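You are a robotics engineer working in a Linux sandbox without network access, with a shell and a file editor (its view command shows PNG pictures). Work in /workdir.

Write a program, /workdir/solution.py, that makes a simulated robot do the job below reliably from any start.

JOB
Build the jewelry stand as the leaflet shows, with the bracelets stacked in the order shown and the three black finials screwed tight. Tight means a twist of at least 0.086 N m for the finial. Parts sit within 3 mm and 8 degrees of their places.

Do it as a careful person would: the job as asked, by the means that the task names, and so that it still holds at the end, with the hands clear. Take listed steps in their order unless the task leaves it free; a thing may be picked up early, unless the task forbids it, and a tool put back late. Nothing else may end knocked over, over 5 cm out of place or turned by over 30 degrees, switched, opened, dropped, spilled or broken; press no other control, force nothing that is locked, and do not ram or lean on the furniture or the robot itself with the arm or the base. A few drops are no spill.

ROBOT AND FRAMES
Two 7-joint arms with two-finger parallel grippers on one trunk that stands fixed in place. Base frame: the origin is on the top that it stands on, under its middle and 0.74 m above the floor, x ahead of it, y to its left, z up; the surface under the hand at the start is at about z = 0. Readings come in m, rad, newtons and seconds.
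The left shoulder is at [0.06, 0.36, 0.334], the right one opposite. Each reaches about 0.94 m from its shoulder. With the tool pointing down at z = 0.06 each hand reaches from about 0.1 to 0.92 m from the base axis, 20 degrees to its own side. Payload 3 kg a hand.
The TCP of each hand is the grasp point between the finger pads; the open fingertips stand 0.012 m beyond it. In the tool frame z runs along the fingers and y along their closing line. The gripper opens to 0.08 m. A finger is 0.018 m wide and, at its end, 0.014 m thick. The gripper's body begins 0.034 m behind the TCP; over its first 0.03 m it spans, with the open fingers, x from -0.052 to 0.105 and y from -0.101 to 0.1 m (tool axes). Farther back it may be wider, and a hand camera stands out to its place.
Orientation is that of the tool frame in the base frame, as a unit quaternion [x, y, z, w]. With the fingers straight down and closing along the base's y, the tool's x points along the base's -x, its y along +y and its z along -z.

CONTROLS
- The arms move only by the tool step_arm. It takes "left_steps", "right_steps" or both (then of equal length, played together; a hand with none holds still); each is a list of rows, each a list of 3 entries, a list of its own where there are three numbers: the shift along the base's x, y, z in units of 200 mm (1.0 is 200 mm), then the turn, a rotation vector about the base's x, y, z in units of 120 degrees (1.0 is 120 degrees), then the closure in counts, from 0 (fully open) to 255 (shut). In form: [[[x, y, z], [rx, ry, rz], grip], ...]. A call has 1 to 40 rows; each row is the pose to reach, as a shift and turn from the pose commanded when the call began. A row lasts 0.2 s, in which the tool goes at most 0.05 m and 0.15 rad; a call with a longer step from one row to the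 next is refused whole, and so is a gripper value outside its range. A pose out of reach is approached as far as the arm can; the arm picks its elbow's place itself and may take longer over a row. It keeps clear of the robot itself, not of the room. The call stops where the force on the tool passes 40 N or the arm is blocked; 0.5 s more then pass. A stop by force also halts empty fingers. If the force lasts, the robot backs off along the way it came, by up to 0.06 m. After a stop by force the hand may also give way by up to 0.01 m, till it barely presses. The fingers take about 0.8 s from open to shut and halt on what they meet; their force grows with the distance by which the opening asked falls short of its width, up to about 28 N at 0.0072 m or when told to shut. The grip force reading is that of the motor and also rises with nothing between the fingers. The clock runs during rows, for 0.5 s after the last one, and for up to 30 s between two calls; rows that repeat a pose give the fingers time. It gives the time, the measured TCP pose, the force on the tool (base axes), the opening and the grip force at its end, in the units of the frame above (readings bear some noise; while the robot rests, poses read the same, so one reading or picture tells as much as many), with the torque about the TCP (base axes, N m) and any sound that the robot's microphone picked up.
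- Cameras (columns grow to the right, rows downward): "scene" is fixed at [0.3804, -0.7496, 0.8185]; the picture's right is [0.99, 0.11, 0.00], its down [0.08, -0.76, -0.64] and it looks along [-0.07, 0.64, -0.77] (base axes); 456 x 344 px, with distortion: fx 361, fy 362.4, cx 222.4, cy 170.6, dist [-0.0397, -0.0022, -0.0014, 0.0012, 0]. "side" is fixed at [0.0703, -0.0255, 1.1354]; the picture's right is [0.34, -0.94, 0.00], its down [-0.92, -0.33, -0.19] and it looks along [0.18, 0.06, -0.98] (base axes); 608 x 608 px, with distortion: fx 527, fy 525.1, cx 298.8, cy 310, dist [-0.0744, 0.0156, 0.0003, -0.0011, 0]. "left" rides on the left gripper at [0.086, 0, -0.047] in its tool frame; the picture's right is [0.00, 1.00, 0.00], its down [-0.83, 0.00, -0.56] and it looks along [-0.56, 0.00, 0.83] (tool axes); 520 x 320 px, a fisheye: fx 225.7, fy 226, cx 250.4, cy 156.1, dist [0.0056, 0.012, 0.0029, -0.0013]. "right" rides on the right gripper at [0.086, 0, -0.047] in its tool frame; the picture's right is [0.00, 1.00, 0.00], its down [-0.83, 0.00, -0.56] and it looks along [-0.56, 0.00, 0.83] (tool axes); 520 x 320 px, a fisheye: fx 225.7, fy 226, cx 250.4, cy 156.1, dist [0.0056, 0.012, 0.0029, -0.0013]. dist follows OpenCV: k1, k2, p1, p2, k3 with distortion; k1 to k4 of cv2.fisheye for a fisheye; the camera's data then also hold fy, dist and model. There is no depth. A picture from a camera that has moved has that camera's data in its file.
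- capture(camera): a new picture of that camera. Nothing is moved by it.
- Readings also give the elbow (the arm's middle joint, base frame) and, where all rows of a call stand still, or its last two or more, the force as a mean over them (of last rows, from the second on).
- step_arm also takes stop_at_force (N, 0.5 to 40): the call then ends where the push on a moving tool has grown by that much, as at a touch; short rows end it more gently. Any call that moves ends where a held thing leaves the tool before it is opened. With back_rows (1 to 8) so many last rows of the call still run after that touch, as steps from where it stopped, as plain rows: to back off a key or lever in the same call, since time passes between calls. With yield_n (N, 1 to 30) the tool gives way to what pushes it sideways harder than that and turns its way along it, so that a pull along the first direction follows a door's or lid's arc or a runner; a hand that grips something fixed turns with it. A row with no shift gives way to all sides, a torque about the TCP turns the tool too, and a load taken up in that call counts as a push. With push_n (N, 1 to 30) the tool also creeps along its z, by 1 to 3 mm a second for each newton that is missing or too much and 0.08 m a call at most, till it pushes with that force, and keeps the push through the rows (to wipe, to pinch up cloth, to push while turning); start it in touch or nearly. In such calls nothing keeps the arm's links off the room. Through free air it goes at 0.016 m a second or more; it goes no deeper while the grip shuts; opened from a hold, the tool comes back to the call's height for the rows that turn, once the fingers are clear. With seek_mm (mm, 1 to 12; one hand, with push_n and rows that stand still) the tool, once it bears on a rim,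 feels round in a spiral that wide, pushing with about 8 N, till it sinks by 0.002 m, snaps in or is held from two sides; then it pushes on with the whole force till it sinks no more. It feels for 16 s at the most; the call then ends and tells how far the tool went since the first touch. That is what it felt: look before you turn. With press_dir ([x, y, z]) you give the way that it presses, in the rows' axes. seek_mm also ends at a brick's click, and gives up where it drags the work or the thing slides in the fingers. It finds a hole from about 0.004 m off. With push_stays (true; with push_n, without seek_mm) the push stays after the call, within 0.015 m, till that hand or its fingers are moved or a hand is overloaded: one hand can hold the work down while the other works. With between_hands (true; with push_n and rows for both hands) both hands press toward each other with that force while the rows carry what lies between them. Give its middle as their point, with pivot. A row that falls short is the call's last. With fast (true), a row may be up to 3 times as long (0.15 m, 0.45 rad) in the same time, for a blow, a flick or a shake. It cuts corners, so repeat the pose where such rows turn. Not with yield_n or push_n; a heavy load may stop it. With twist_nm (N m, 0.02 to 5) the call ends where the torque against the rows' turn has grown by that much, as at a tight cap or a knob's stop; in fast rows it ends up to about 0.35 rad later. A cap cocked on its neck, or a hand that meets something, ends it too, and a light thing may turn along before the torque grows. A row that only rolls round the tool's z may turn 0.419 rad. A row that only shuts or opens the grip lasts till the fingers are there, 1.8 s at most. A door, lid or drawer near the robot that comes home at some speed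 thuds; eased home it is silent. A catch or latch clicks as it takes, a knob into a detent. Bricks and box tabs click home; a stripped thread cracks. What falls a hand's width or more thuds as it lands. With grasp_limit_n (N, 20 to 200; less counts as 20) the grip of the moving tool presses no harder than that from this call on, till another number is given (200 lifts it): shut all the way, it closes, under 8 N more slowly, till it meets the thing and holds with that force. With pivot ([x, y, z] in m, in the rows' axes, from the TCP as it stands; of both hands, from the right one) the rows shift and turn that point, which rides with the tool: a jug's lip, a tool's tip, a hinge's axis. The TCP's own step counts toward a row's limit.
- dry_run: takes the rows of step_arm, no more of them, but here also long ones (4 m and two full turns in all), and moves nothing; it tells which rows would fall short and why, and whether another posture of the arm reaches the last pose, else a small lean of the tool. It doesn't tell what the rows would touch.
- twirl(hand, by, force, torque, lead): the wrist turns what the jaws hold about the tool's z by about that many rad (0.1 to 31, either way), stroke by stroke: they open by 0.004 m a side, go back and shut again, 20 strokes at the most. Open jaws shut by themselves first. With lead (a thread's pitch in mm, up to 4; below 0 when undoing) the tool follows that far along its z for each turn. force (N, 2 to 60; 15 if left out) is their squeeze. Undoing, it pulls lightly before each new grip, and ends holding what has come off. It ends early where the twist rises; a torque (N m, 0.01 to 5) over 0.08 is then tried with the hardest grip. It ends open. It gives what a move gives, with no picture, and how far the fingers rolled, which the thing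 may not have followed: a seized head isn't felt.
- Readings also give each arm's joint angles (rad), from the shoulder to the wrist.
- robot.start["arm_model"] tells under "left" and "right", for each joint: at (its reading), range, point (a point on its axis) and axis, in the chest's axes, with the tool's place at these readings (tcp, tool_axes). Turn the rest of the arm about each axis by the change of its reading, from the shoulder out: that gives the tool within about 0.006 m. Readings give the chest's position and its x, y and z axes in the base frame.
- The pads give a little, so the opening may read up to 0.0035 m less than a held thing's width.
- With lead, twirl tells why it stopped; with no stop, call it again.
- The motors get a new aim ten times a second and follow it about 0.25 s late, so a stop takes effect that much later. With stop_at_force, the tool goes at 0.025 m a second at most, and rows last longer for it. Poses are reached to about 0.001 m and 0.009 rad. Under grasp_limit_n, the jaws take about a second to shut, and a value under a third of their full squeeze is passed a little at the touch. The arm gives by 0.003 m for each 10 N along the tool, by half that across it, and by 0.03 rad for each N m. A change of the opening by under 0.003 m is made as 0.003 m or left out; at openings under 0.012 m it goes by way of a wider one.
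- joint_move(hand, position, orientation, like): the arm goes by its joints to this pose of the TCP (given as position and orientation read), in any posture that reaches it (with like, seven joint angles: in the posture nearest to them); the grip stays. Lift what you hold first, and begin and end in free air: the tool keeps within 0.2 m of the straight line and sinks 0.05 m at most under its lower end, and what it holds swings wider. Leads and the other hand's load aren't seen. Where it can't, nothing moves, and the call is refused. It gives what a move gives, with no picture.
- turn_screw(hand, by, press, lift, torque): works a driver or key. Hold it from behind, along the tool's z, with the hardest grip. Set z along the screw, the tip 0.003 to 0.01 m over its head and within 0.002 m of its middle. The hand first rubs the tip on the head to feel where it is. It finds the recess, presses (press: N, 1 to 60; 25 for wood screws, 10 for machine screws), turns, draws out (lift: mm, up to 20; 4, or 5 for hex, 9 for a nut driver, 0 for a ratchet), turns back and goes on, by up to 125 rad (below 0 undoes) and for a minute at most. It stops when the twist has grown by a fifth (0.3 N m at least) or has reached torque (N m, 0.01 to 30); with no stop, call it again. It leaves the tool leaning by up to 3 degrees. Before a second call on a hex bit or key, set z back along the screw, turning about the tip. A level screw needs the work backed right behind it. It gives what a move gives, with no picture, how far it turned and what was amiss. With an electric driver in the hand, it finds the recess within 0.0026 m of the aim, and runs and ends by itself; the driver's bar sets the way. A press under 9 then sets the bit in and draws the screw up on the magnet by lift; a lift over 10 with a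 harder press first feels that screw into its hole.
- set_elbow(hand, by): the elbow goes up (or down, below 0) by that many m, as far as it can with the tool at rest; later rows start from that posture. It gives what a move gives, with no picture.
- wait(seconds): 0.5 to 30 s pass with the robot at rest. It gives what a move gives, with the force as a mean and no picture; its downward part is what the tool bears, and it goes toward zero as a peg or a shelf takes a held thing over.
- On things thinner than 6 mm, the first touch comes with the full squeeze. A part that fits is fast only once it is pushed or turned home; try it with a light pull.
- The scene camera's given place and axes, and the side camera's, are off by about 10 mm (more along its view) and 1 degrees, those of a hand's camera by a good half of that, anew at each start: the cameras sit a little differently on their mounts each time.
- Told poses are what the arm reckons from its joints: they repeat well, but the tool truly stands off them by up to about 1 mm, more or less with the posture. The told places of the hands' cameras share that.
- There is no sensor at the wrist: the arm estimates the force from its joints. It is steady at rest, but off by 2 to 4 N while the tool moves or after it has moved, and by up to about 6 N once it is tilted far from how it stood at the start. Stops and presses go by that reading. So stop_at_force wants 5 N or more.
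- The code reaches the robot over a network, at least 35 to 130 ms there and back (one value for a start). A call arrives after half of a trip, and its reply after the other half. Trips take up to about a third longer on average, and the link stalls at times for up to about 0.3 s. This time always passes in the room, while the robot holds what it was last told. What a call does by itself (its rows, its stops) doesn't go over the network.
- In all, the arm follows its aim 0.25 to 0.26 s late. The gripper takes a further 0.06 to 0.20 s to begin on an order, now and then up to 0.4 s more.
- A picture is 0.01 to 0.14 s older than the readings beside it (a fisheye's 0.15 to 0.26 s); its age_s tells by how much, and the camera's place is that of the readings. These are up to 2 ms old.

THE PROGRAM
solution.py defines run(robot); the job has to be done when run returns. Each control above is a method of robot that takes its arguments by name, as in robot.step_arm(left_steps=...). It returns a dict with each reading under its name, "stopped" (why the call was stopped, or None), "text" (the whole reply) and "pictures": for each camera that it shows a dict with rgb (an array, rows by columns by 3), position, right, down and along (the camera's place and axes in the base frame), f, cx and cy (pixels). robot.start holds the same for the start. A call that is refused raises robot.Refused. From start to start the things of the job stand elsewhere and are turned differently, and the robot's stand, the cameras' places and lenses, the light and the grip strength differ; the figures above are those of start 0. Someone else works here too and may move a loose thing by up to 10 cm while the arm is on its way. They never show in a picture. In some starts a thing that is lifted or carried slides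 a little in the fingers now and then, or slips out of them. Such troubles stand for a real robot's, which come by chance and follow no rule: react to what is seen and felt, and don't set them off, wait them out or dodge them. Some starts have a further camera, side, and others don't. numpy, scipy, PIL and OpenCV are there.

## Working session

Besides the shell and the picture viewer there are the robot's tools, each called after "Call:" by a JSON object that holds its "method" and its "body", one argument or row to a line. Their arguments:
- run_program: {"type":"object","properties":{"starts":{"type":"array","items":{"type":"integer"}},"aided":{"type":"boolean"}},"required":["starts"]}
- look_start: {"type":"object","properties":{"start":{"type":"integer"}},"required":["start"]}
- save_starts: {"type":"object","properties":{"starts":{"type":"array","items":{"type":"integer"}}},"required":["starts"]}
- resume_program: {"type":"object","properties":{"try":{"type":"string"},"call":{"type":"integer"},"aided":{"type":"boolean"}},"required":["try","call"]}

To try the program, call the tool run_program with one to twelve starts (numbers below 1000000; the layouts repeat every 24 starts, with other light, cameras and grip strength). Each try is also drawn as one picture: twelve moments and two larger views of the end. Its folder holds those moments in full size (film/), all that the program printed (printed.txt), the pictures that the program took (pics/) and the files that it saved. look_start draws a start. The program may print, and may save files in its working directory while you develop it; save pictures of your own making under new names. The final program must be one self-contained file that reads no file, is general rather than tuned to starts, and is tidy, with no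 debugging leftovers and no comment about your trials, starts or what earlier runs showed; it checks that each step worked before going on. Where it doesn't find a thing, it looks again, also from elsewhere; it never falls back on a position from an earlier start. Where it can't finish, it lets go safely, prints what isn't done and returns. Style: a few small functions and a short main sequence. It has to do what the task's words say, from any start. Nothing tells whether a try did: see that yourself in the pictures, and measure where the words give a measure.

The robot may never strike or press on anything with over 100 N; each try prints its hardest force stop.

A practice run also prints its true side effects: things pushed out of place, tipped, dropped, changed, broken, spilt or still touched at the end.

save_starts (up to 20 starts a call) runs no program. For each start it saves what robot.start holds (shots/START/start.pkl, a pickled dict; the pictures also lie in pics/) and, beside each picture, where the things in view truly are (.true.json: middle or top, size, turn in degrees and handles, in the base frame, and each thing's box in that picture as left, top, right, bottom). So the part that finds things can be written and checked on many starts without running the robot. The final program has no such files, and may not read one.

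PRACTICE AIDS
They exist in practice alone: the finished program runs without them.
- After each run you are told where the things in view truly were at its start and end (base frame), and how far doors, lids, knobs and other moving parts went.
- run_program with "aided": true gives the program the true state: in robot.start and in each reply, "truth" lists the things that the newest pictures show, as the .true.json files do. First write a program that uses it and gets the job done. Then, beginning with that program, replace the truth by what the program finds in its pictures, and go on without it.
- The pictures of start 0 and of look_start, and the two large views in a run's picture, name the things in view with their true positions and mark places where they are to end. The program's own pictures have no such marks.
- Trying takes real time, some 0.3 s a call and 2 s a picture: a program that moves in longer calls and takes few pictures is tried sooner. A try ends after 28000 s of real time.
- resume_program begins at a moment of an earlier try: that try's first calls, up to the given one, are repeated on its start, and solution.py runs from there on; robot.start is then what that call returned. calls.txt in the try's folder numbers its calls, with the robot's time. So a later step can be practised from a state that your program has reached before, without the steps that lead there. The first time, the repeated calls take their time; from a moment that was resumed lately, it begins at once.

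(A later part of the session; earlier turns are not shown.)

View /workdir/v/scenes.png

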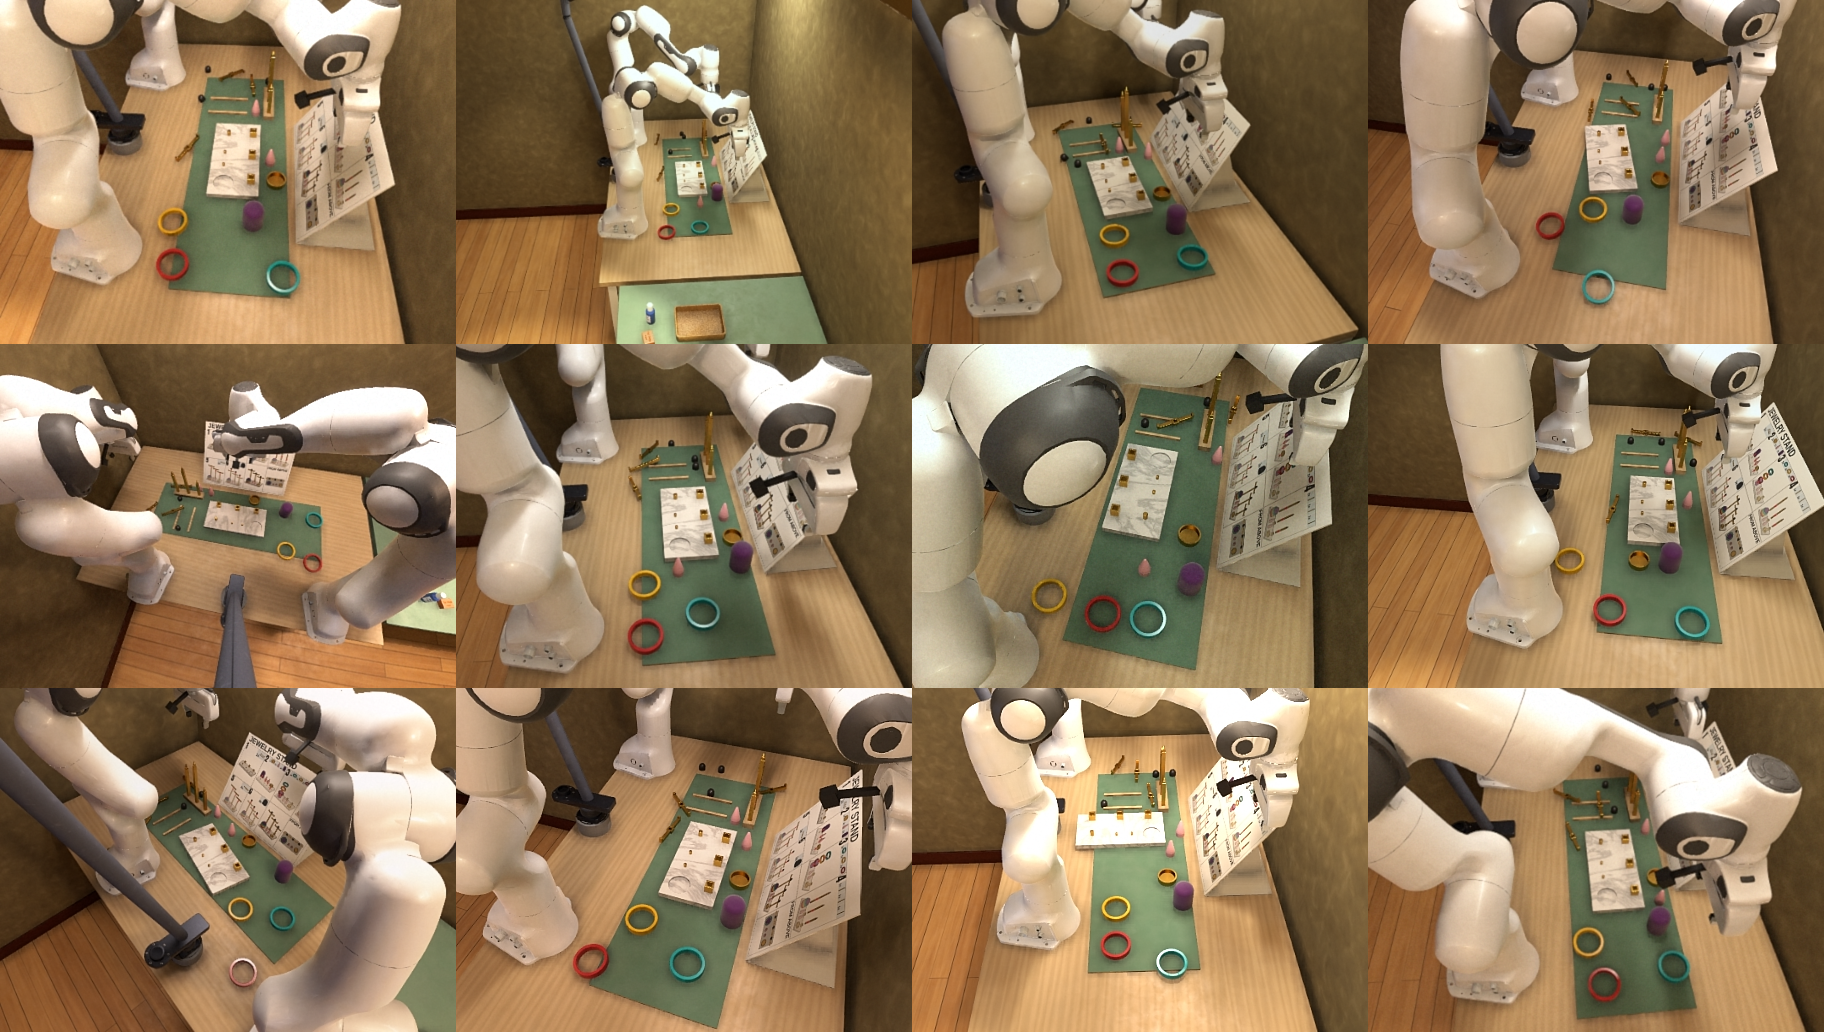

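View /workdir/v/side0.png

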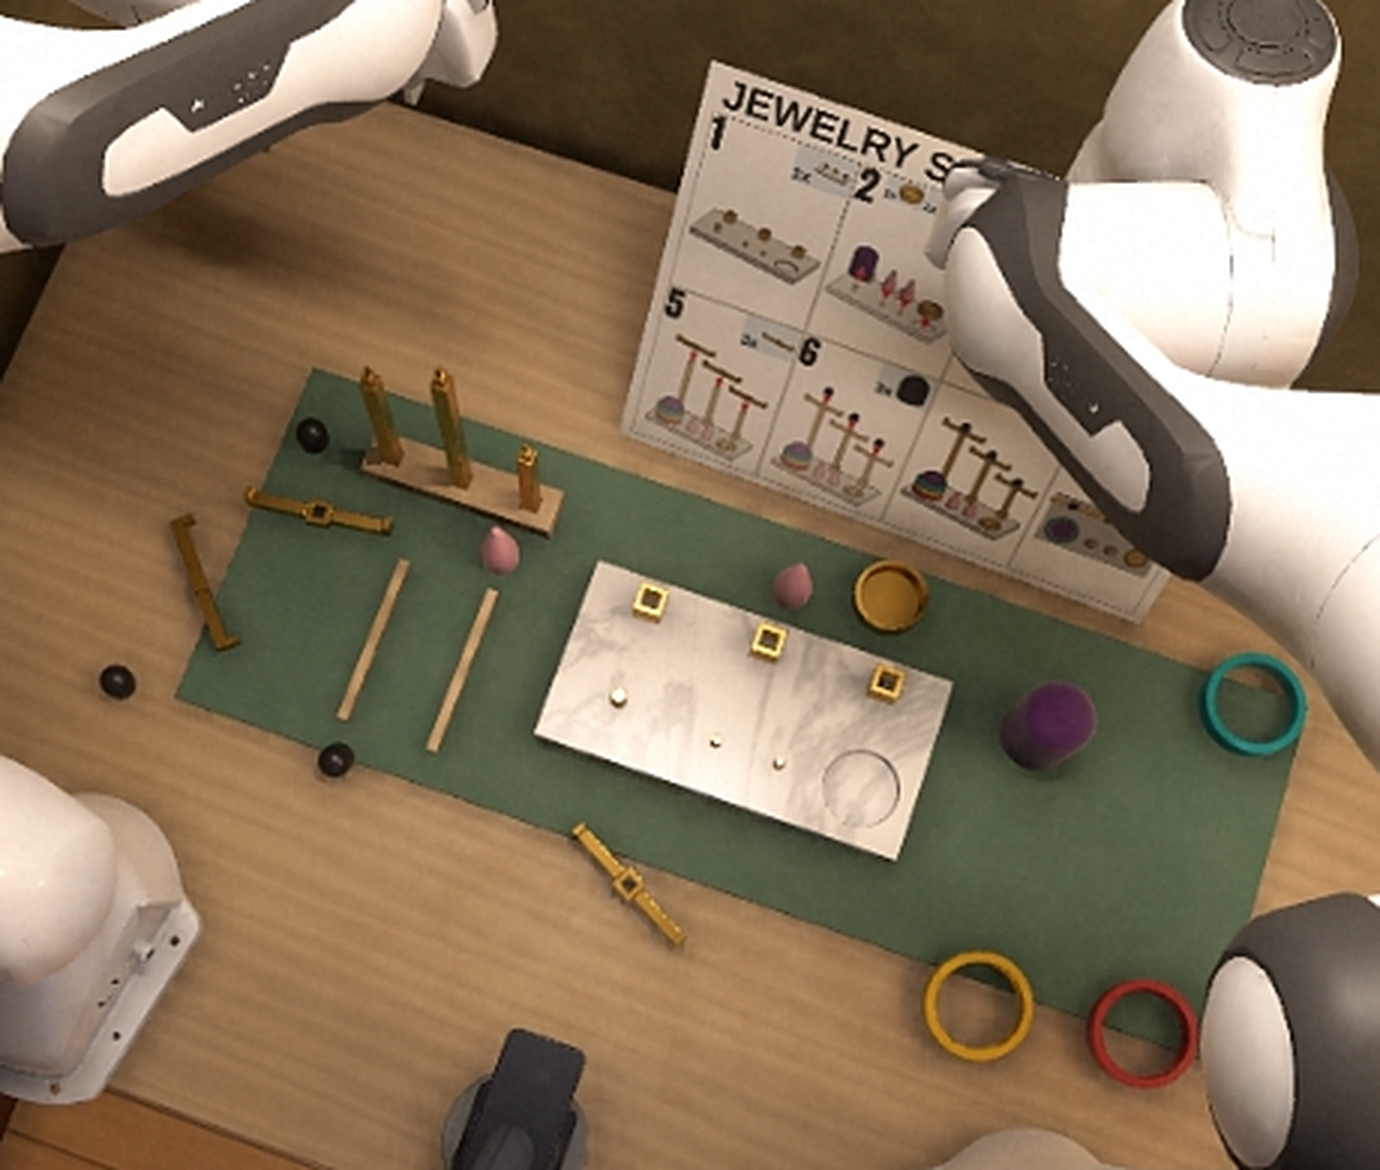

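View /workdir/v/r0.png

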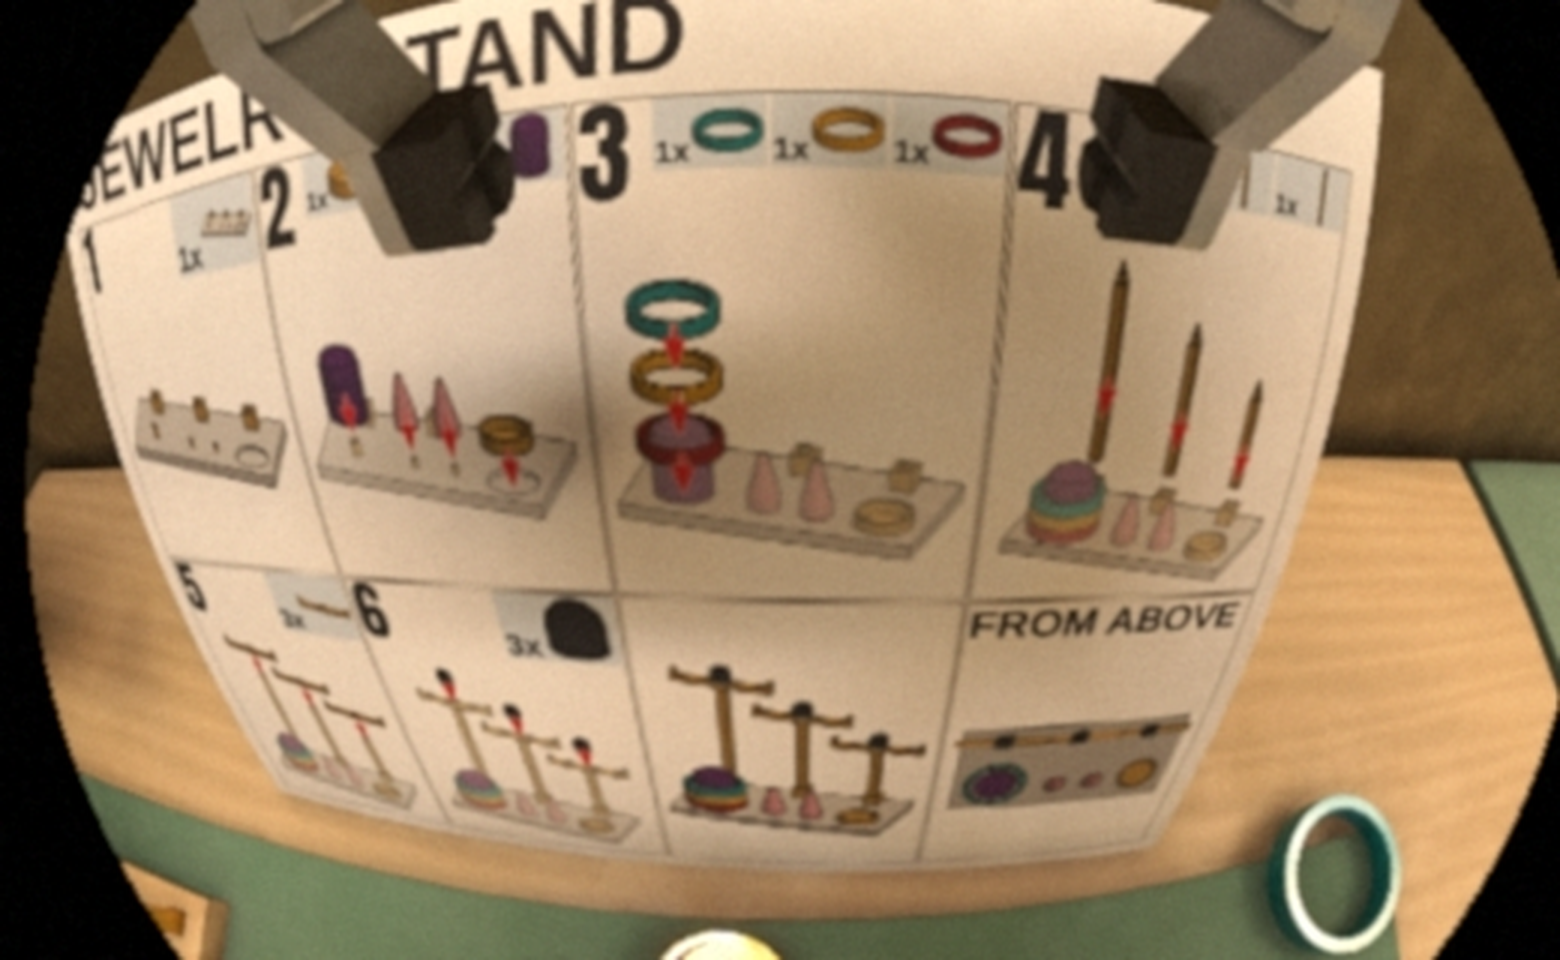

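```bash
cd /workdir; cat > tab2.py <<'E'
import json,pickle,glob
from collections import defaultdict
A=defaultdict(list)
for s in range(24):
    T={}
    for f in glob.glob(f'shots/{s}/pics/*.true.json'):
        for t in json.load(open(f))['things']:
            T[(t['name'],tuple(t.get('centre',t.get('top'))))]=t
    B=defaultdict(list)
    for k in sorted(T):
        t=T[k]; c=t['centre']; B[t['name']].append('%d,%d,%d y%d%s'%(c[0]*1000,c[1]*1000,c[2]*1000,t['yaw'],' T%d'%t['tilt'] if t['tilt'] else ''))
    for n in B: A[n].append(f'{s}:'+' | '.join(B[n]))
for n in A:
    print(n); print((' ;; ' if len(A[n][0])<30 else '\n').join(A[n]))
E
python3 tab2.py
```

```text
bracelet column
0:404,-260,42 y-34 ;; 1:460,-202,42 y9 ;; 2:456,-270,42 y-21 ;; 3:394,-161,42 y121 ;; 4:423,-175,42 y-4 ;; 5:467,-212,42 y108 ;; 6:407,-121,42 y178 ;; 7:386,-198,42 y130 ;; 8:402,-10,42 y86 ;; 9:466,-196,42 y-87 ;; 10:414,-319,42 y-96 ;; 11:441,-288,42 y105 ;; 12:469,-248,42 y75 ;; 13:467,-128,42 y-109 ;; 14:400,-145,42 y-62 ;; 15:417,-271,42 y58 ;; 16:459,-179,42 y162 ;; 17:365,-172,42 y36 ;; 18:409,-69,42 y-52 ;; 19:469,-179,42 y-96 ;; 20:471,-10,42 y-86 ;; 21:472,-58,42 y-91 ;; 22:470,-265,42 y171 ;; 23:328,-218,42 y146
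earring cup
0:464,-125,15 y-90 ;; 1:464,-125,15 y-90 ;; 2:464,-125,15 y-90 ;; 3:464,-25,15 y-90 ;; 4:464,-25,15 y-90 ;; 5:464,-125,15 y-90 ;; 6:389,-1,15 y-123 ;; 7:308,-198,15 y0 ;; 8:416,172,15 y169 ;; 9:460,-80,15 y-2 ;; 10:377,-233,15 y18 ;; 11:467,-142,15 y-93 ;; 12:464,-125,15 y-90 ;; 13:464,-25,15 y-90 ;; 14:464,-25,15 y-90 ;; 15:464,-125,15 y-90 ;; 16:468,38,15 y-93 ;; 17:464,-25,15 y-90 ;; 18:464,75,15 y-90 ;; 19:466,-47,15 y9 ;; 20:462,126,15 y-7 ;; 21:464,75,15 y-90 ;; 22:469,30,15 y13 ;; 23:415,-107,15 y-102
finial
0:209,218,16 y-105 T28 | 213,393,12 y94
1:257,198,18 y93 | 332,395,12 y177
2:210,149,16 y-3 T30 | 249,99,18 y96
3:409,437,18 y40 | 461,442,18 y-85
4:249,305,18 y-166 | 405,343,18 y148
5:328,363,12 y-161 | 401,207,18 y66
6:193,550,12 y11 | 379,472,18 y-80
7:385,354,18 y-159 | 489,239,18 y67
8:260,642,12 y-116 | 440,487,18 y-3
9:226,388,12 y-73 | 295,247,18 y78
10:188,99,18 y150 | 372,255,18 y169
11:364,256,18 y115 | 380,132,18 y151
12:210,99,16 y-46 T30 | 378,389,12 y131
13:317,447,18 y-126 | 398,483,12 y-86
14:226,120,18 y-107 | 339,504,12 y37
15:238,397,12 y34 | 435,365,12 y-5 T90
16:287,448,15 y-148 T24 | 489,318,18 y-78
17:199,333,12 y-15 | 243,81,18 y111
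18:210,491,16 y79 T27 | 432,511,18 y-136
19:199,334,12 y-52 | 313,302,18 y174
20:204,461,12 y-52 | 227,604,12 y160
21:205,586,12 y41 | 476,422,18 y-78
22:288,405,12 y-92 | 488,206,18 y-22
23:151,216,12 y-173 | 195,59,18 y82
marble base
0:346,-50,26 y-90 ;; 1:346,-50,26 y-90 ;; 2:346,-50,26 y-90 ;; 3:300,41,26 y-76 ;; 4:346,50,26 y-90 ;; 5:346,-50,26 y-90 ;; 6:252,108,26 y90 ;; 7:346,0,26 y-90 ;; 8:268,204,26 y-102 ;; 9:346,-50,26 y-90 ;; 10:243,-31,26 y0 ;; 11:346,-100,26 y-90 ;; 12:346,-50,26 y-90 ;; 13:346,50,26 y-90 ;; 14:346,50,26 y-90 ;; 15:346,-50,26 y-90 ;; 16:349,40,26 y-90 ;; 17:346,50,26 y-90 ;; 18:346,150,26 y-90 ;; 19:346,0,26 y-90 ;; 20:346,150,26 y-90 ;; 21:322,131,26 y-101 ;; 22:346,-50,26 y-90 ;; 23:296,0,26 y-90
medium brass post
0:441,260,91 y-90 ;; 1:441,260,91 y-90 ;; 2:441,260,91 y-90 ;; 3:441,360,91 y-90 ;; 4:441,360,91 y-90 ;; 5:441,260,91 y-90 ;; 6:391,410,91 y-90 ;; 7:441,310,91 y-90 ;; 8:391,510,91 y-90 ;; 9:441,260,91 y-90 ;; 10:386,186,91 y-90 ;; 11:441,210,91 y-90 ;; 12:441,260,91 y-90 ;; 13:441,360,91 y-90 ;; 14:441,360,91 y-90 ;; 15:441,260,91 y-90 ;; 16:444,350,91 y-90 ;; 17:441,360,91 y-90 ;; 18:441,460,91 y-90 ;; 19:441,310,91 y-90 ;; 20:441,460,91 y-90 ;; 21:441,460,91 y-90 ;; 22:441,260,91 y-90 ;; 23:391,310,91 y-90
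necklace bar
0:197,-13,13 y62 T7 | 306,360,10 y42 T90 | 384,299,15 y-84
1:187,342,9 y81 T90 | 198,7,12 y-108 T9 | 466,353,15 y-100 T6
2:239,368,10 y45 T90 | 356,190,23 y-90 | 469,310,15 y167
3:199,263,9 y-86 | 328,486,13 y-64 T4 | 339,294,23 y134
4:316,480,12 y145 T5 | 328,354,20 y-59 T6 | 480,357,15 y101
5:196,114,12 y-73 T9 | 226,231,19 y-160 T22 | 245,322,15 y-125
6:297,362,21 y31 T11 | 301,551,9 y-178 | 461,463,9 y-98
7:228,-11,15 y-102 | 328,421,9 y173 T90 | 483,384,15 y-35
8:155,490,14 y25 T5 | 267,571,15 y174 | 445,573,15 y-92
9:222,163,15 y-46 | 226,45,15 y79 | 480,327,15 y39
10:234,320,12 y67 T4 | 304,274,15 y87 | 347,138,15 y-84
11:226,208,17 y-40 T9 | 237,30,15 y105 | 334,153,23 y-90
12:207,-14,13 y-98 T17 | 354,224,23 y-55 | 469,347,15 y-64
13:235,316,19 y-58 T36 | 306,290,23 y-90 | 379,317,22 y130 T10
14:216,283,17 y62 T15 | 306,290,23 y-90 | 502,395,14 y65 T10
15:217,222,18 y-150 T26 | 235,7,15 y85 | 326,190,23 y-120
16:201,380,10 y-16 T90 | 206,39,9 y-89 | 464,429,15 y-122
17:229,235,15 y-2 | 258,470,13 y156 T7 | 380,361,20 y-116 T5
18:221,318,15 y87 | 314,406,15 y-169 | 337,559,14 y87 T5
19:230,212,15 y-135 | 280,434,9 y179 | 356,240,23 y-90
20:306,390,23 y-90 | 309,549,15 y-9 | 493,528,15 y37
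21:217,455,15 y-111 | 329,435,22 y-145 T11 | 342,554,14 y11 T21
22:223,301,15 y-142 | 321,213,23 y103 | 427,346,15 y99
23:151,145,14 y-173 T5 | 252,262,15 y178 | 269,388,15 y89
resin bracelet
0:198,-276,12 y176 T6 | 218,-394,14 y129 | 479,-406,14 y-68
1:211,-428,12 y-135 T7 | 237,-282,14 y-153 | 357,-411,14 y-35
2:275,-397,14 y-32 | 286,-265,14 y-90 | 457,-392,14 y-136
3:182,-235,11 y-59 T5 | 286,-165,14 y-90 | 337,-376,12 y-96 T5
4:202,-307,12 y-153 T7 | 233,-191,14 y156 | 408,-314,14 y140
5:224,-259,14 y-53 | 225,-391,14 y-36 | 354,-347,14 y-90
6:110,-215,8 y-92 | 236,-230,14 y-90 | 332,-221,14 y-173
7:127,-211,8 y59 | 242,-347,14 y60 | 430,-361,14 y-128
8:81,-159,8 y117 | 205,-12,14 y-171 | 283,-119,14 y-21
9:199,-402,12 y161 T6 | 264,-269,14 y33 | 401,-343,14 y-54
10:229,-454,14 y-90 | 230,-339,14 y-90 | 368,-511,14 y-136
11:257,-322,14 y44 | 286,-430,14 y-90 | 460,-401,14 y151
12:189,-339,12 y79 T5 | 283,-478,11 y77 T5 | 286,-265,14 y-90
13:126,-152,8 y-31 | 250,-304,14 y-105 | 455,-346,14 y-79
14:172,-223,8 y98 | 286,-165,14 y-90 | 481,-257,14 y-108
15:219,-409,14 y121 | 236,-273,14 y10 | 343,-362,14 y89
16:126,-156,8 y80 | 202,-324,12 y-155 T6 | 440,-309,14 y-71
17:217,-176,14 y71 | 286,-280,14 y-90 | 481,-310,14 y81
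18:144,-138,8 y38 | 286,-180,14 y-90 | 455,-208,14 y-161
19:120,-217,8 y-65 | 191,-349,12 y74 T6 | 486,-298,14 y-5
20:269,-170,14 y-117 | 286,-65,14 y-90 | 438,-161,14 y-157
21:131,-110,8 y-9 | 197,-225,12 y41 T6 | 406,-188,14 y-21
22:234,-399,14 y-119 | 266,-264,14 y-150 | 403,-400,14 y79
23:206,-319,14 y-180 | 236,-215,14 y-90 | 428,-312,14 y178
ring cone
0:399,160,35 y-177 | 447,-54,35 y84
1:374,-254,35 y10 | 479,69,35 y-19
2:401,150,35 y-129 | 485,88,35 y102
3:460,64,35 y-112 | 473,143,35 y-136
4:466,195,35 y0 | 479,260,35 y-148
5:308,-224,35 y98 | 454,-40,35 y-145
6:302,-110,35 y166 | 430,252,35 y11
7:402,187,35 y14 | 451,31,35 y-55
8:396,246,35 y-72 | 416,354,35 y109
9:399,144,35 y165 | 452,51,35 y140
10:393,-133,35 y78 | 432,-50,35 y-176
11:462,-215,35 y113 | 467,39,35 y-55
12:359,122,35 y151 | 466,50,35 y-90
13:458,41,35 y127 | 480,170,35 y-17
14:466,150,35 y-90 | 471,69,35 y-91
15:447,5,35 y-108 | 455,57,35 y100
16:370,-126,35 y-96 | 464,155,35 y48
17:466,54,35 y-142 | 476,113,35 y-104
18:399,342,35 y18 | 485,18,35 y-173
19:455,93,35 y158 | 466,30,35 y-90
20:398,319,35 y-168 | 402,371,35 y-61
21:364,-64,35 y-83 | 473,225,35 y-176
22:478,-49,35 y23 | 481,-185,35 y140
23:416,30,35 y-90 | 423,74,35 y-97
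short brass post
0:441,150,71 y-90 ;; 1:441,150,71 y-90 ;; 2:441,150,71 y-90 ;; 3:441,250,71 y-90 ;; 4:441,250,71 y-90 ;; 5:441,150,71 y-90 ;; 6:391,300,71 y-90 ;; 7:441,200,71 y-90 ;; 8:391,400,71 y-90 ;; 9:441,150,71 y-90 ;; 10:386,76,71 y-90 ;; 11:441,100,71 y-90 ;; 12:441,150,71 y-90 ;; 13:441,250,71 y-90 ;; 14:441,250,71 y-90 ;; 15:441,150,71 y-90 ;; 16:444,240,71 y-90 ;; 17:441,250,71 y-90 ;; 18:441,350,71 y-90 ;; 19:441,200,71 y-90 ;; 20:441,350,71 y-90 ;; 21:441,350,71 y-90 ;; 22:441,150,71 y-90 ;; 23:391,200,71 y-90
tall brass post
0:441,205,111 y-90 ;; 1:441,205,111 y-90 ;; 2:441,205,111 y-90 ;; 3:441,305,111 y-90 ;; 4:441,305,111 y-90 ;; 5:441,205,111 y-90 ;; 6:391,355,111 y-90 ;; 7:441,255,111 y-90 ;; 8:391,455,111 y-90 ;; 9:441,205,111 y-90 ;; 10:386,131,111 y-90 ;; 11:441,155,111 y-90 ;; 12:441,205,111 y-90 ;; 13:441,305,111 y-90 ;; 14:441,305,111 y-90 ;; 15:441,205,111 y-90 ;; 16:444,295,111 y-90 ;; 17:441,305,111 y-90 ;; 18:441,405,111 y-90 ;; 19:441,255,111 y-90 ;; 20:441,405,111 y-90 ;; 21:441,405,111 y-90 ;; 22:441,205,111 y-90 ;; 23:391,255,111 y-90
```

```bash
cd /workdir; cat > cam.py <<'E'
import numpy as np, cv2, pickle
def project(p, P):
    P=np.asarray(P,float); d=P-p['position']
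    x=d@p['right']; y=d@p['down']; z=d@p['along']; k=p['dist']
    if p['model']=='fisheye':
        r=np.hypot(x,y)+1e-12; th=np.arctan2(r,z); t2=th*th
        s=th*(1+t2*(k[0]+t2*(k[1]+t2*(k[2]+t2*k[3]))))/r
        a,b=x*s,y*s
    else:
        x=x/z;y=y/z;r2=x*x+y*y; s=1+r2*(k[0]+r2*(k[1]+r2*k[4]))
        a=x*s+2*k[2]*x*y+k[3]*(r2+2*x*x); b=y*s+k[2]*(r2+2*y*y)+2*k[3]*x*y
    return np.stack([p['cx']+p['f']*a,p['cy']+p['fy']*b],-1)
def ortho(p,x0,x1,y0,y1,z,res):
    xs=np.arange(x1,x0,-res); ys=np.arange(y1,y0,-res)
    X,Y=np.meshgrid(xs,ys,indexing='ij')
    uv=project(p,np.stack([X,Y,np.full_like(X,z)],-1)).astype(np.float32)
    return cv2.remap(np.asarray(p['rgb'],np.uint8),uv[...,0],uv[...,1],cv2.INTER_CUBIC)
def load(s): return pickle.load(open(f'/workdir/shots/{s}/start.pkl','rb'))
E
python3 -c "
from cam import *
from PIL import Image
for g in range(2):
    ims=[]
    for s in range(12*g,12*g+12):
        p=load(s)['pictures']['side']
        print(s,p['position'],p['f'],p['rgb'].shape)
        o=ortho(p,0.08,0.62,-0.52,0.62,0.015,0.0018).copy()
        cv2.putText(o,str(s),(5,25),0,1,(255,255,255),2); ims.append(o)
    Image.fromarray(np.vstack([np.hstack(ims[i*3:i*3+3]) for i in range(4)])).save(f'v/lay{g}.png')
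"
```

```text
0 [ 0.0703 -0.0255  1.1354] 527.0 (608, 608, 3)
1 [-0.1542  0.0478  1.413 ] 757.9 (608, 608, 3)
2 [-0.0419 -0.0695  1.0607] 572.7 (608, 608, 3)
3 [-0.0352 -0.0371  1.0636] 595.7 (608, 608, 3)
4 [ 0.0058 -0.0321  1.1176] 600.3 (608, 608, 3)
5 [-0.0144 -0.0346  1.0398] 582.6 (608, 608, 3)
6 [-0.0318  0.0068  1.0815] 481.5 (608, 608, 3)
7 [-0.3082 -0.05    1.423 ] 757.9 (608, 608, 3)
8 [0.2307 0.1201 1.0992] 617.9 (608, 608, 3)
9 [ 0.1364 -0.8927  0.322 ] 687.1 (608, 608, 3)
10 [0.0142 0.1279 1.0755] 564.1 (608, 608, 3)
11 [ 0.0508 -0.0764  1.096 ] 606.8 (608, 608, 3)
12 [-0.0851 -0.0217  1.0717] 573.2 (608, 608, 3)
13 [-0.0893 -0.0828  1.0821] 566.6 (608, 608, 3)
14 [-0.0416  0.1531  1.0728] 613.1 (608, 608, 3)
15 [0.0629 0.1067 1.0579] 588.9 (608, 608, 3)
16 [-0.0403 -0.0099  1.1076] 585.5 (608, 608, 3)
17 [0.0652 0.1099 1.1313] 561.4 (608, 608, 3)
18 [ 0.0289 -0.0651  1.1169] 531.8 (608, 608, 3)
19 [-0.0226 -0.0091  1.0998] 604.0 (608, 608, 3)
20 [-0.0282  0.0623  1.0421] 565.4 (608, 608, 3)
21 [0.2761 0.0715 1.0992] 496.2 (608, 608, 3)
22 [3.0000e-04 6.2600e-02 1.0667e+00] 583.1 (608, 608, 3)
23 [-0.0389  0.1071  1.0382] 587.7 (608, 608, 3)
```

View /workdir/v/lay0.png

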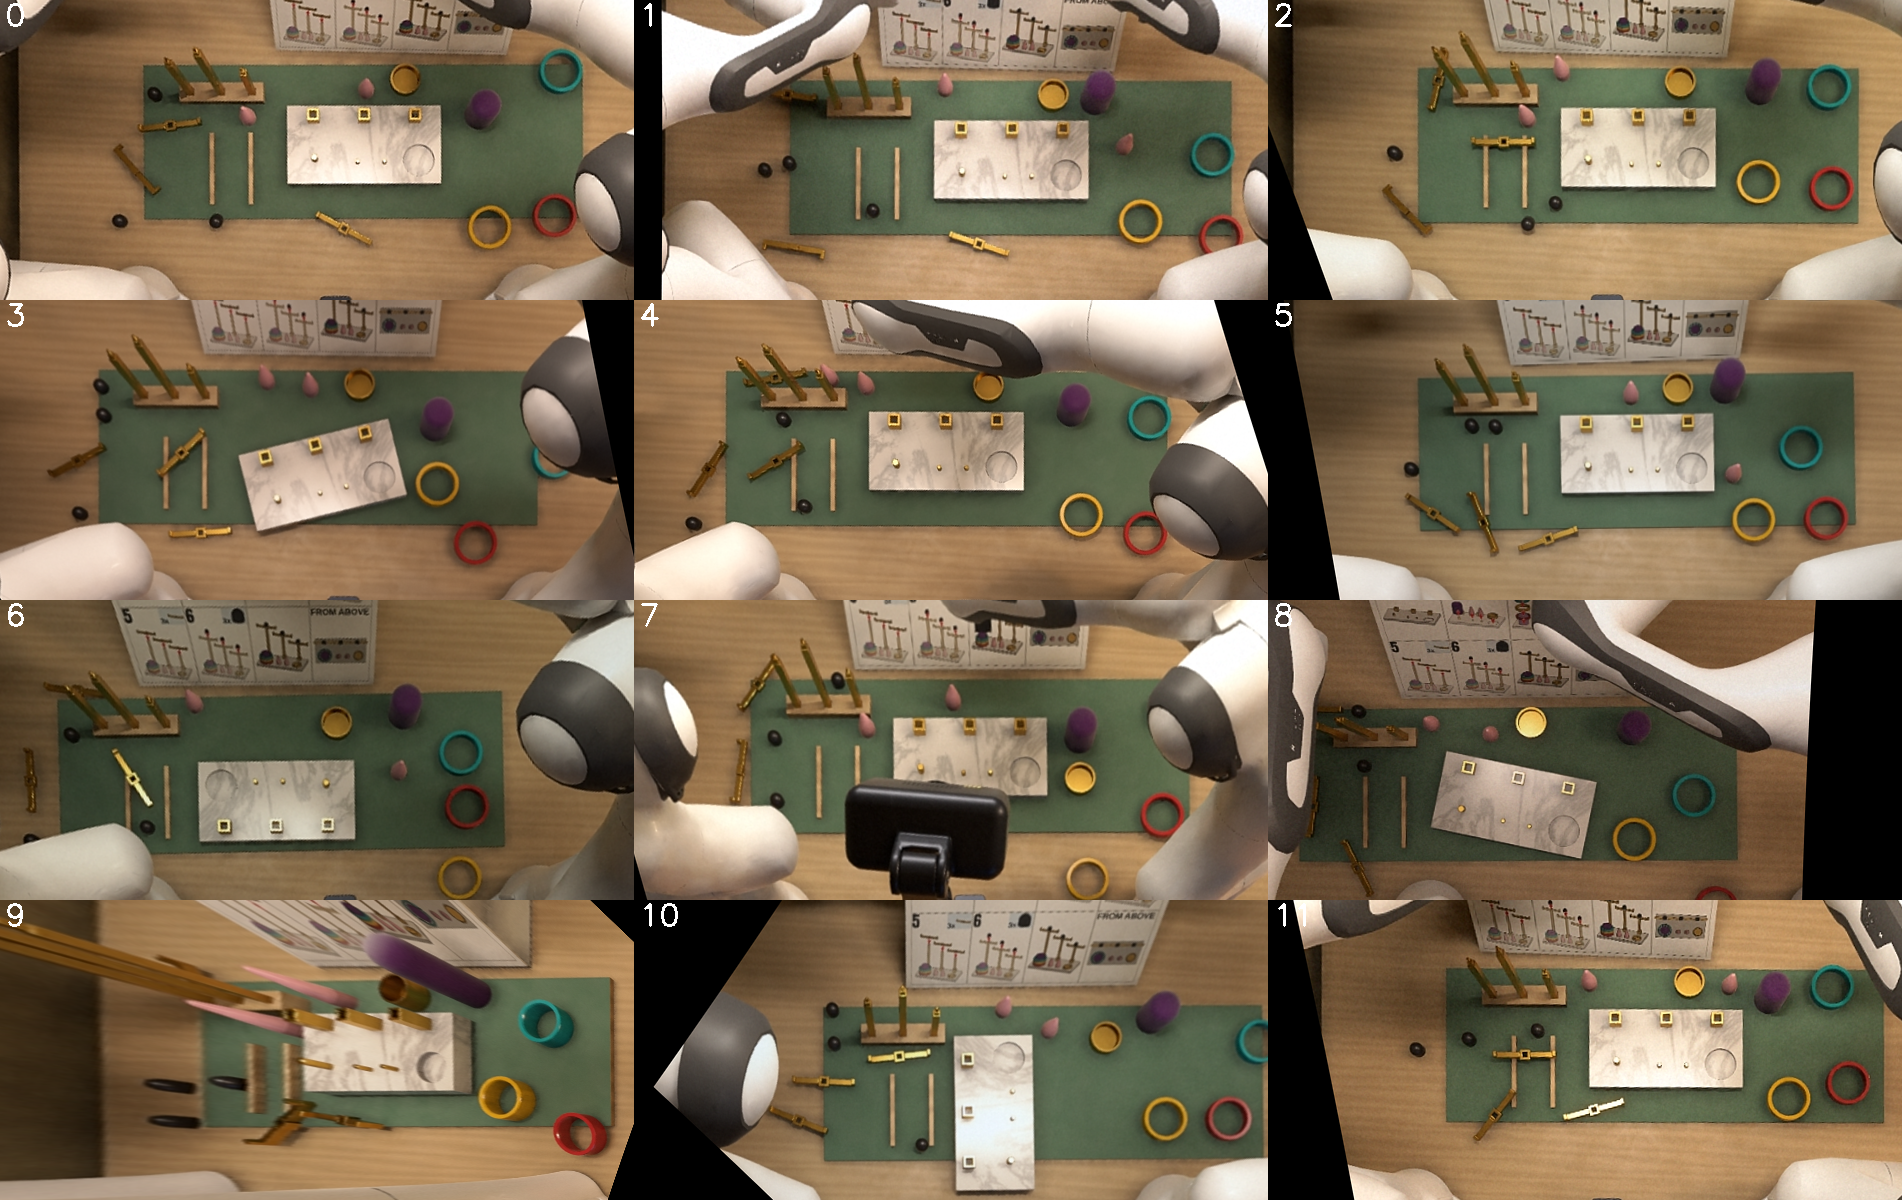

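View /workdir/v/lay1.png

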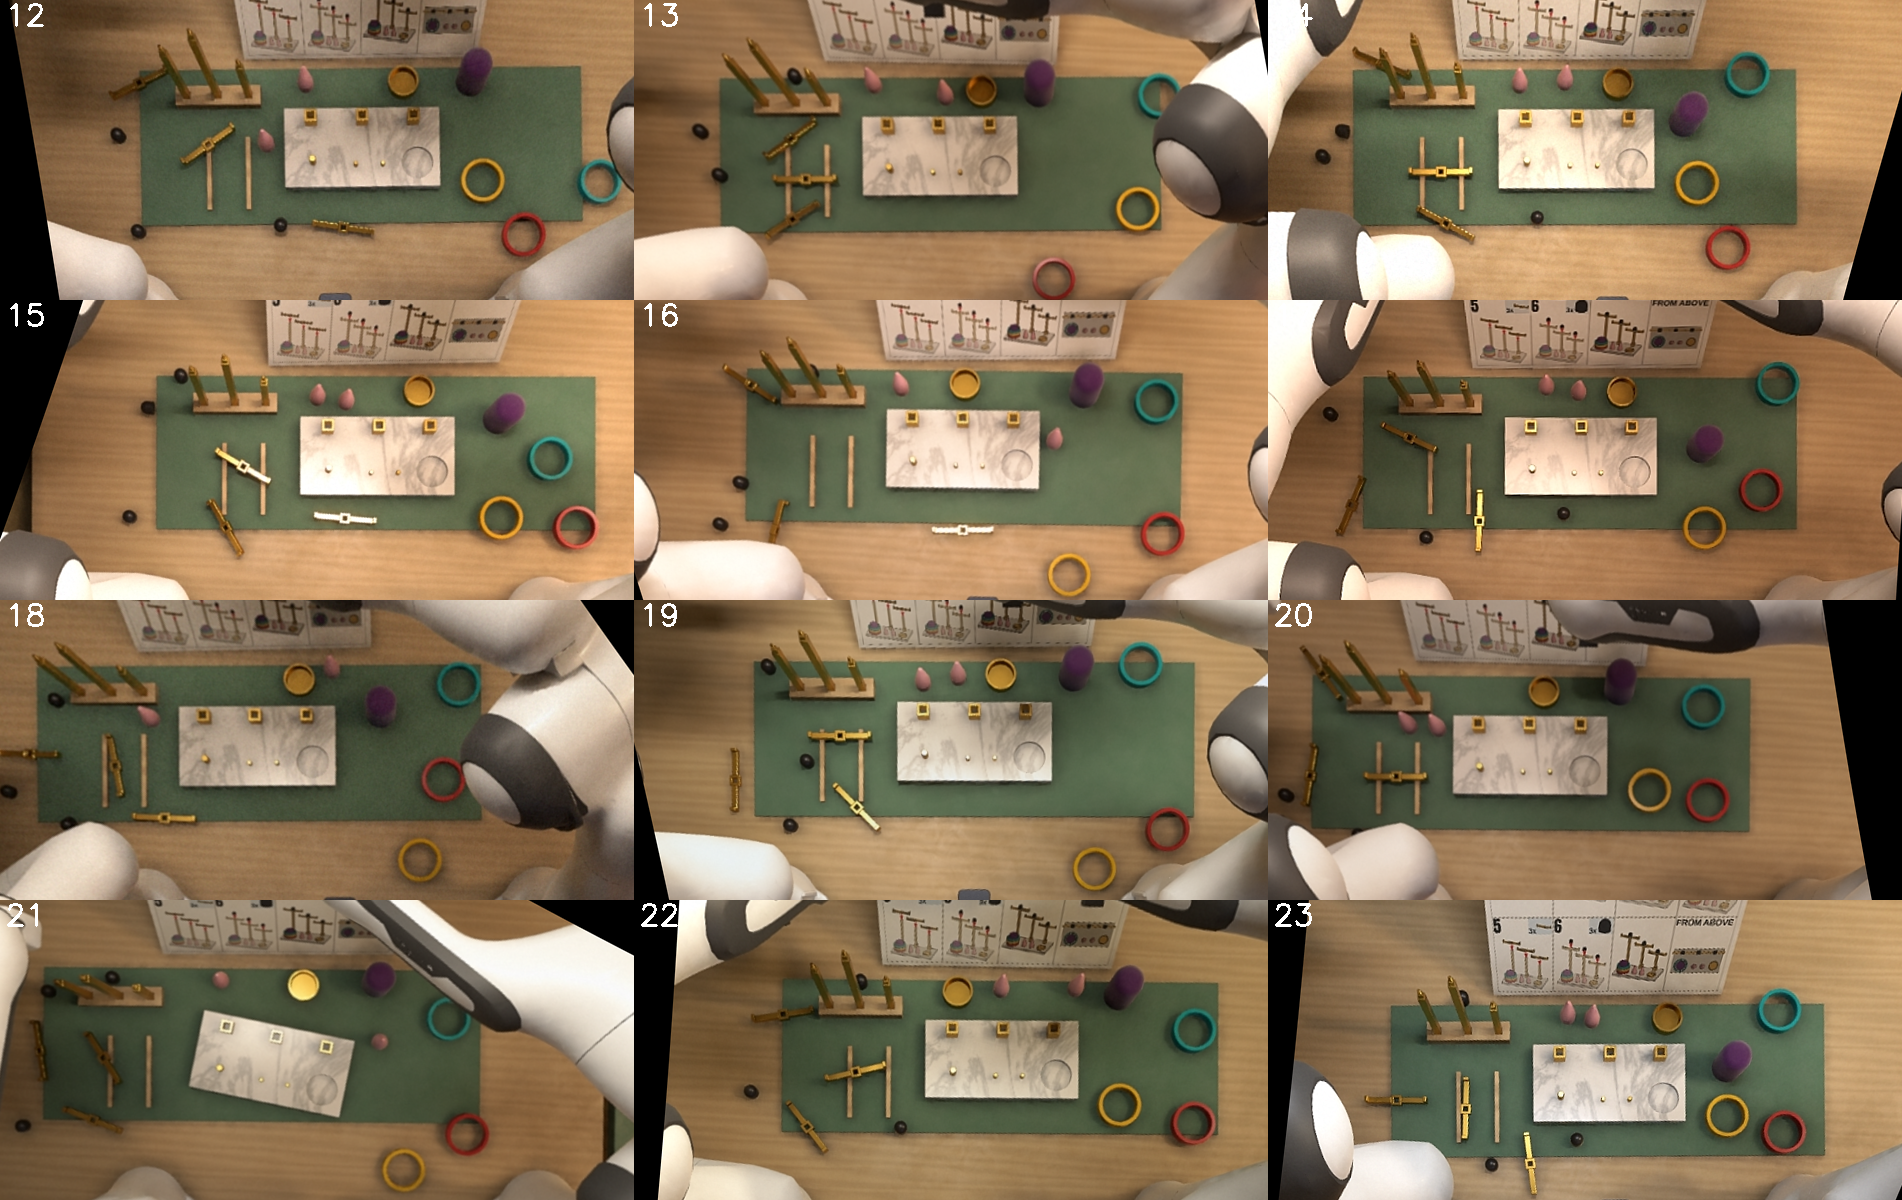

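```bash
cd /workdir; cat > explib.py <<'E'
import numpy as np, pickle, time
from scipy.spatial.transform import Rotation as Rot
DOWN=np.diag([-1.,1,-1])
def Rz(a): return Rot.from_euler('z',a,degrees=True).as_matrix()
def Ry(a): return Rot.from_euler('y',a,degrees=True).as_matrix()
def Rx(a): return Rot.from_euler('x',a,degrees=True).as_matrix()
CAM=np.array([0.086,0,-0.047]); AL=np.array([-0.562,0,0.827])
def tool(yaw,pitch=0,roll=0): return Rz(yaw)@DOWN@Ry(pitch)@Rx(roll)
def aim(P,dist,R): return np.array(P)-R@(CAM+AL*dist),R
class Bot:
    def __init__(s,robot):
        s.r=robot; s.last=robot.start; s.grip={'left':0,'right':0}; s.shots=[]
    def pose(s,h): return np.array(s.last[h+'_position']),Rot.from_quat(s.last[h+'_orientation']).as_matrix()
    def go(s,h,p=None,R=None,grip=None,v=0.045,**kw):
        p0,R0=s.pose(h)
        p=p0 if p is None else np.array(p,float); R=R0 if R is None else R
        if grip is not None: s.grip[h]=grip
        rv=Rot.from_matrix(R@R0.T).as_rotvec()
        n=int(max(1,np.ceil(np.linalg.norm(p-p0)/v),np.ceil(np.linalg.norm(rv)/0.14)))
        rows=[[list((p-p0)*(i/n)/0.2),list(rv*(i/n)/np.radians(120)),s.grip[h]] for i in range(1,n+1)]
        t=time.time()
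        s.last=s.r.step_arm(**{h+'_steps':rows},**kw)
        p1,R1=s.pose(h)
        print(h,'go',p.round(4),'err mm',((p1-p)*1000).round(1),np.degrees(Rot.from_matrix(R1@R.T).as_rotvec()).round(2),s.last['stopped'],'F',s.last[h+'_ft_force'],'w',s.last[h+'_gripper_width'],'q',s.last[h+'_joint angles'],'%.1fs'%(time.time()-t),list(s.last.get('pictures',{})))
        return s.last
    def shot(s,cam,tag=''):
        r=s.r.capture(camera=cam); p=dict(r['pictures'][cam]); p['cam']=cam; p['tag']=tag
        p['read']={k:v for k,v in s.last.items() if k not in('pictures','text','arm_model')}
        p['reply']={k:v for k,v in r.items() if k!='pictures'}
        s.shots.append(p); return p
    def save(s): pickle.dump(s.shots,open('shots.pkl','wb'))
E
cat explib.py > solution.py; cat >> solution.py <<'E'
def run(robot):
    b=Bot(robot)
    try:
        for h in('left','right'):
            p,R=b.pose(h); b.go(h,[p[0]-0.02,p[1],0.36])
        print(b.last['text'])
        b.go('left',[0.35,0.45,0.36])
        b.go('right',[0.38,-0.2,0.33])
        b.shot('right','high'); print(b.shots[-1]['reply'])
        C=[0.346,-0.05,0.024]
        for yaw,pitch,d in[(0,34,0.3),(0,0,0.25),(0,20,0.17),(-60,10,0.2),(45,10,0.2),(90,0,0.25),(135,10,0.25),(180,0,0.3),(90,34,0.3)]:
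            b.go('right',*aim(C,d,tool(yaw,pitch))); b.shot('right','base')
        b.go('right',[0.35,-0.1,0.2],tool(0))
        for P in[(0.39,-0.05,0.04),(0.31,-0.06,0.03),(0.31,-0.14,0.03),(0.404,-0.26,0.06)]:
            b.go('right',*aim(P,0.11,tool(0,0))); b.shot('right','close')
        b.go('right',[0.35,-0.3,0.3],tool(0))
        for P,d,yaw,pitch in[((0.3,0.3,0),0.38,0,34),((0.441,0.205,0.2),0.12,0,0),((0.441,0.205,0.2),0.10,0,-30),((0.441,0.205,0.2),0.12,-45,-20),((0.306,0.36,0.01),0.25,0,0),((0.306,0.36,0.01),0.11,-48,0),((0.306,0.36,0.01),0.11,-48,20),((0.213,0.393,0.012),0.11,-90,0),((0.209,0.218,0.016),0.11,-90,0),((0.197,-0.013,0.013),0.13,-28,0),((0.197,-0.013,0.013),0.13,-118,0)]:
            b.go('left',*aim(P,d,tool(yaw,pitch))); b.shot('left','parts')
        b.go('left',[0.3,0.2,0.3],tool(-90))
        print(robot.dry_run(left_steps=[[[0,0,0],[0,0,-0.7],0],[[0,0,0],[0,0,-1.4],0]]))
    finally:
        b.save()
E
```

```text
(no output)
```

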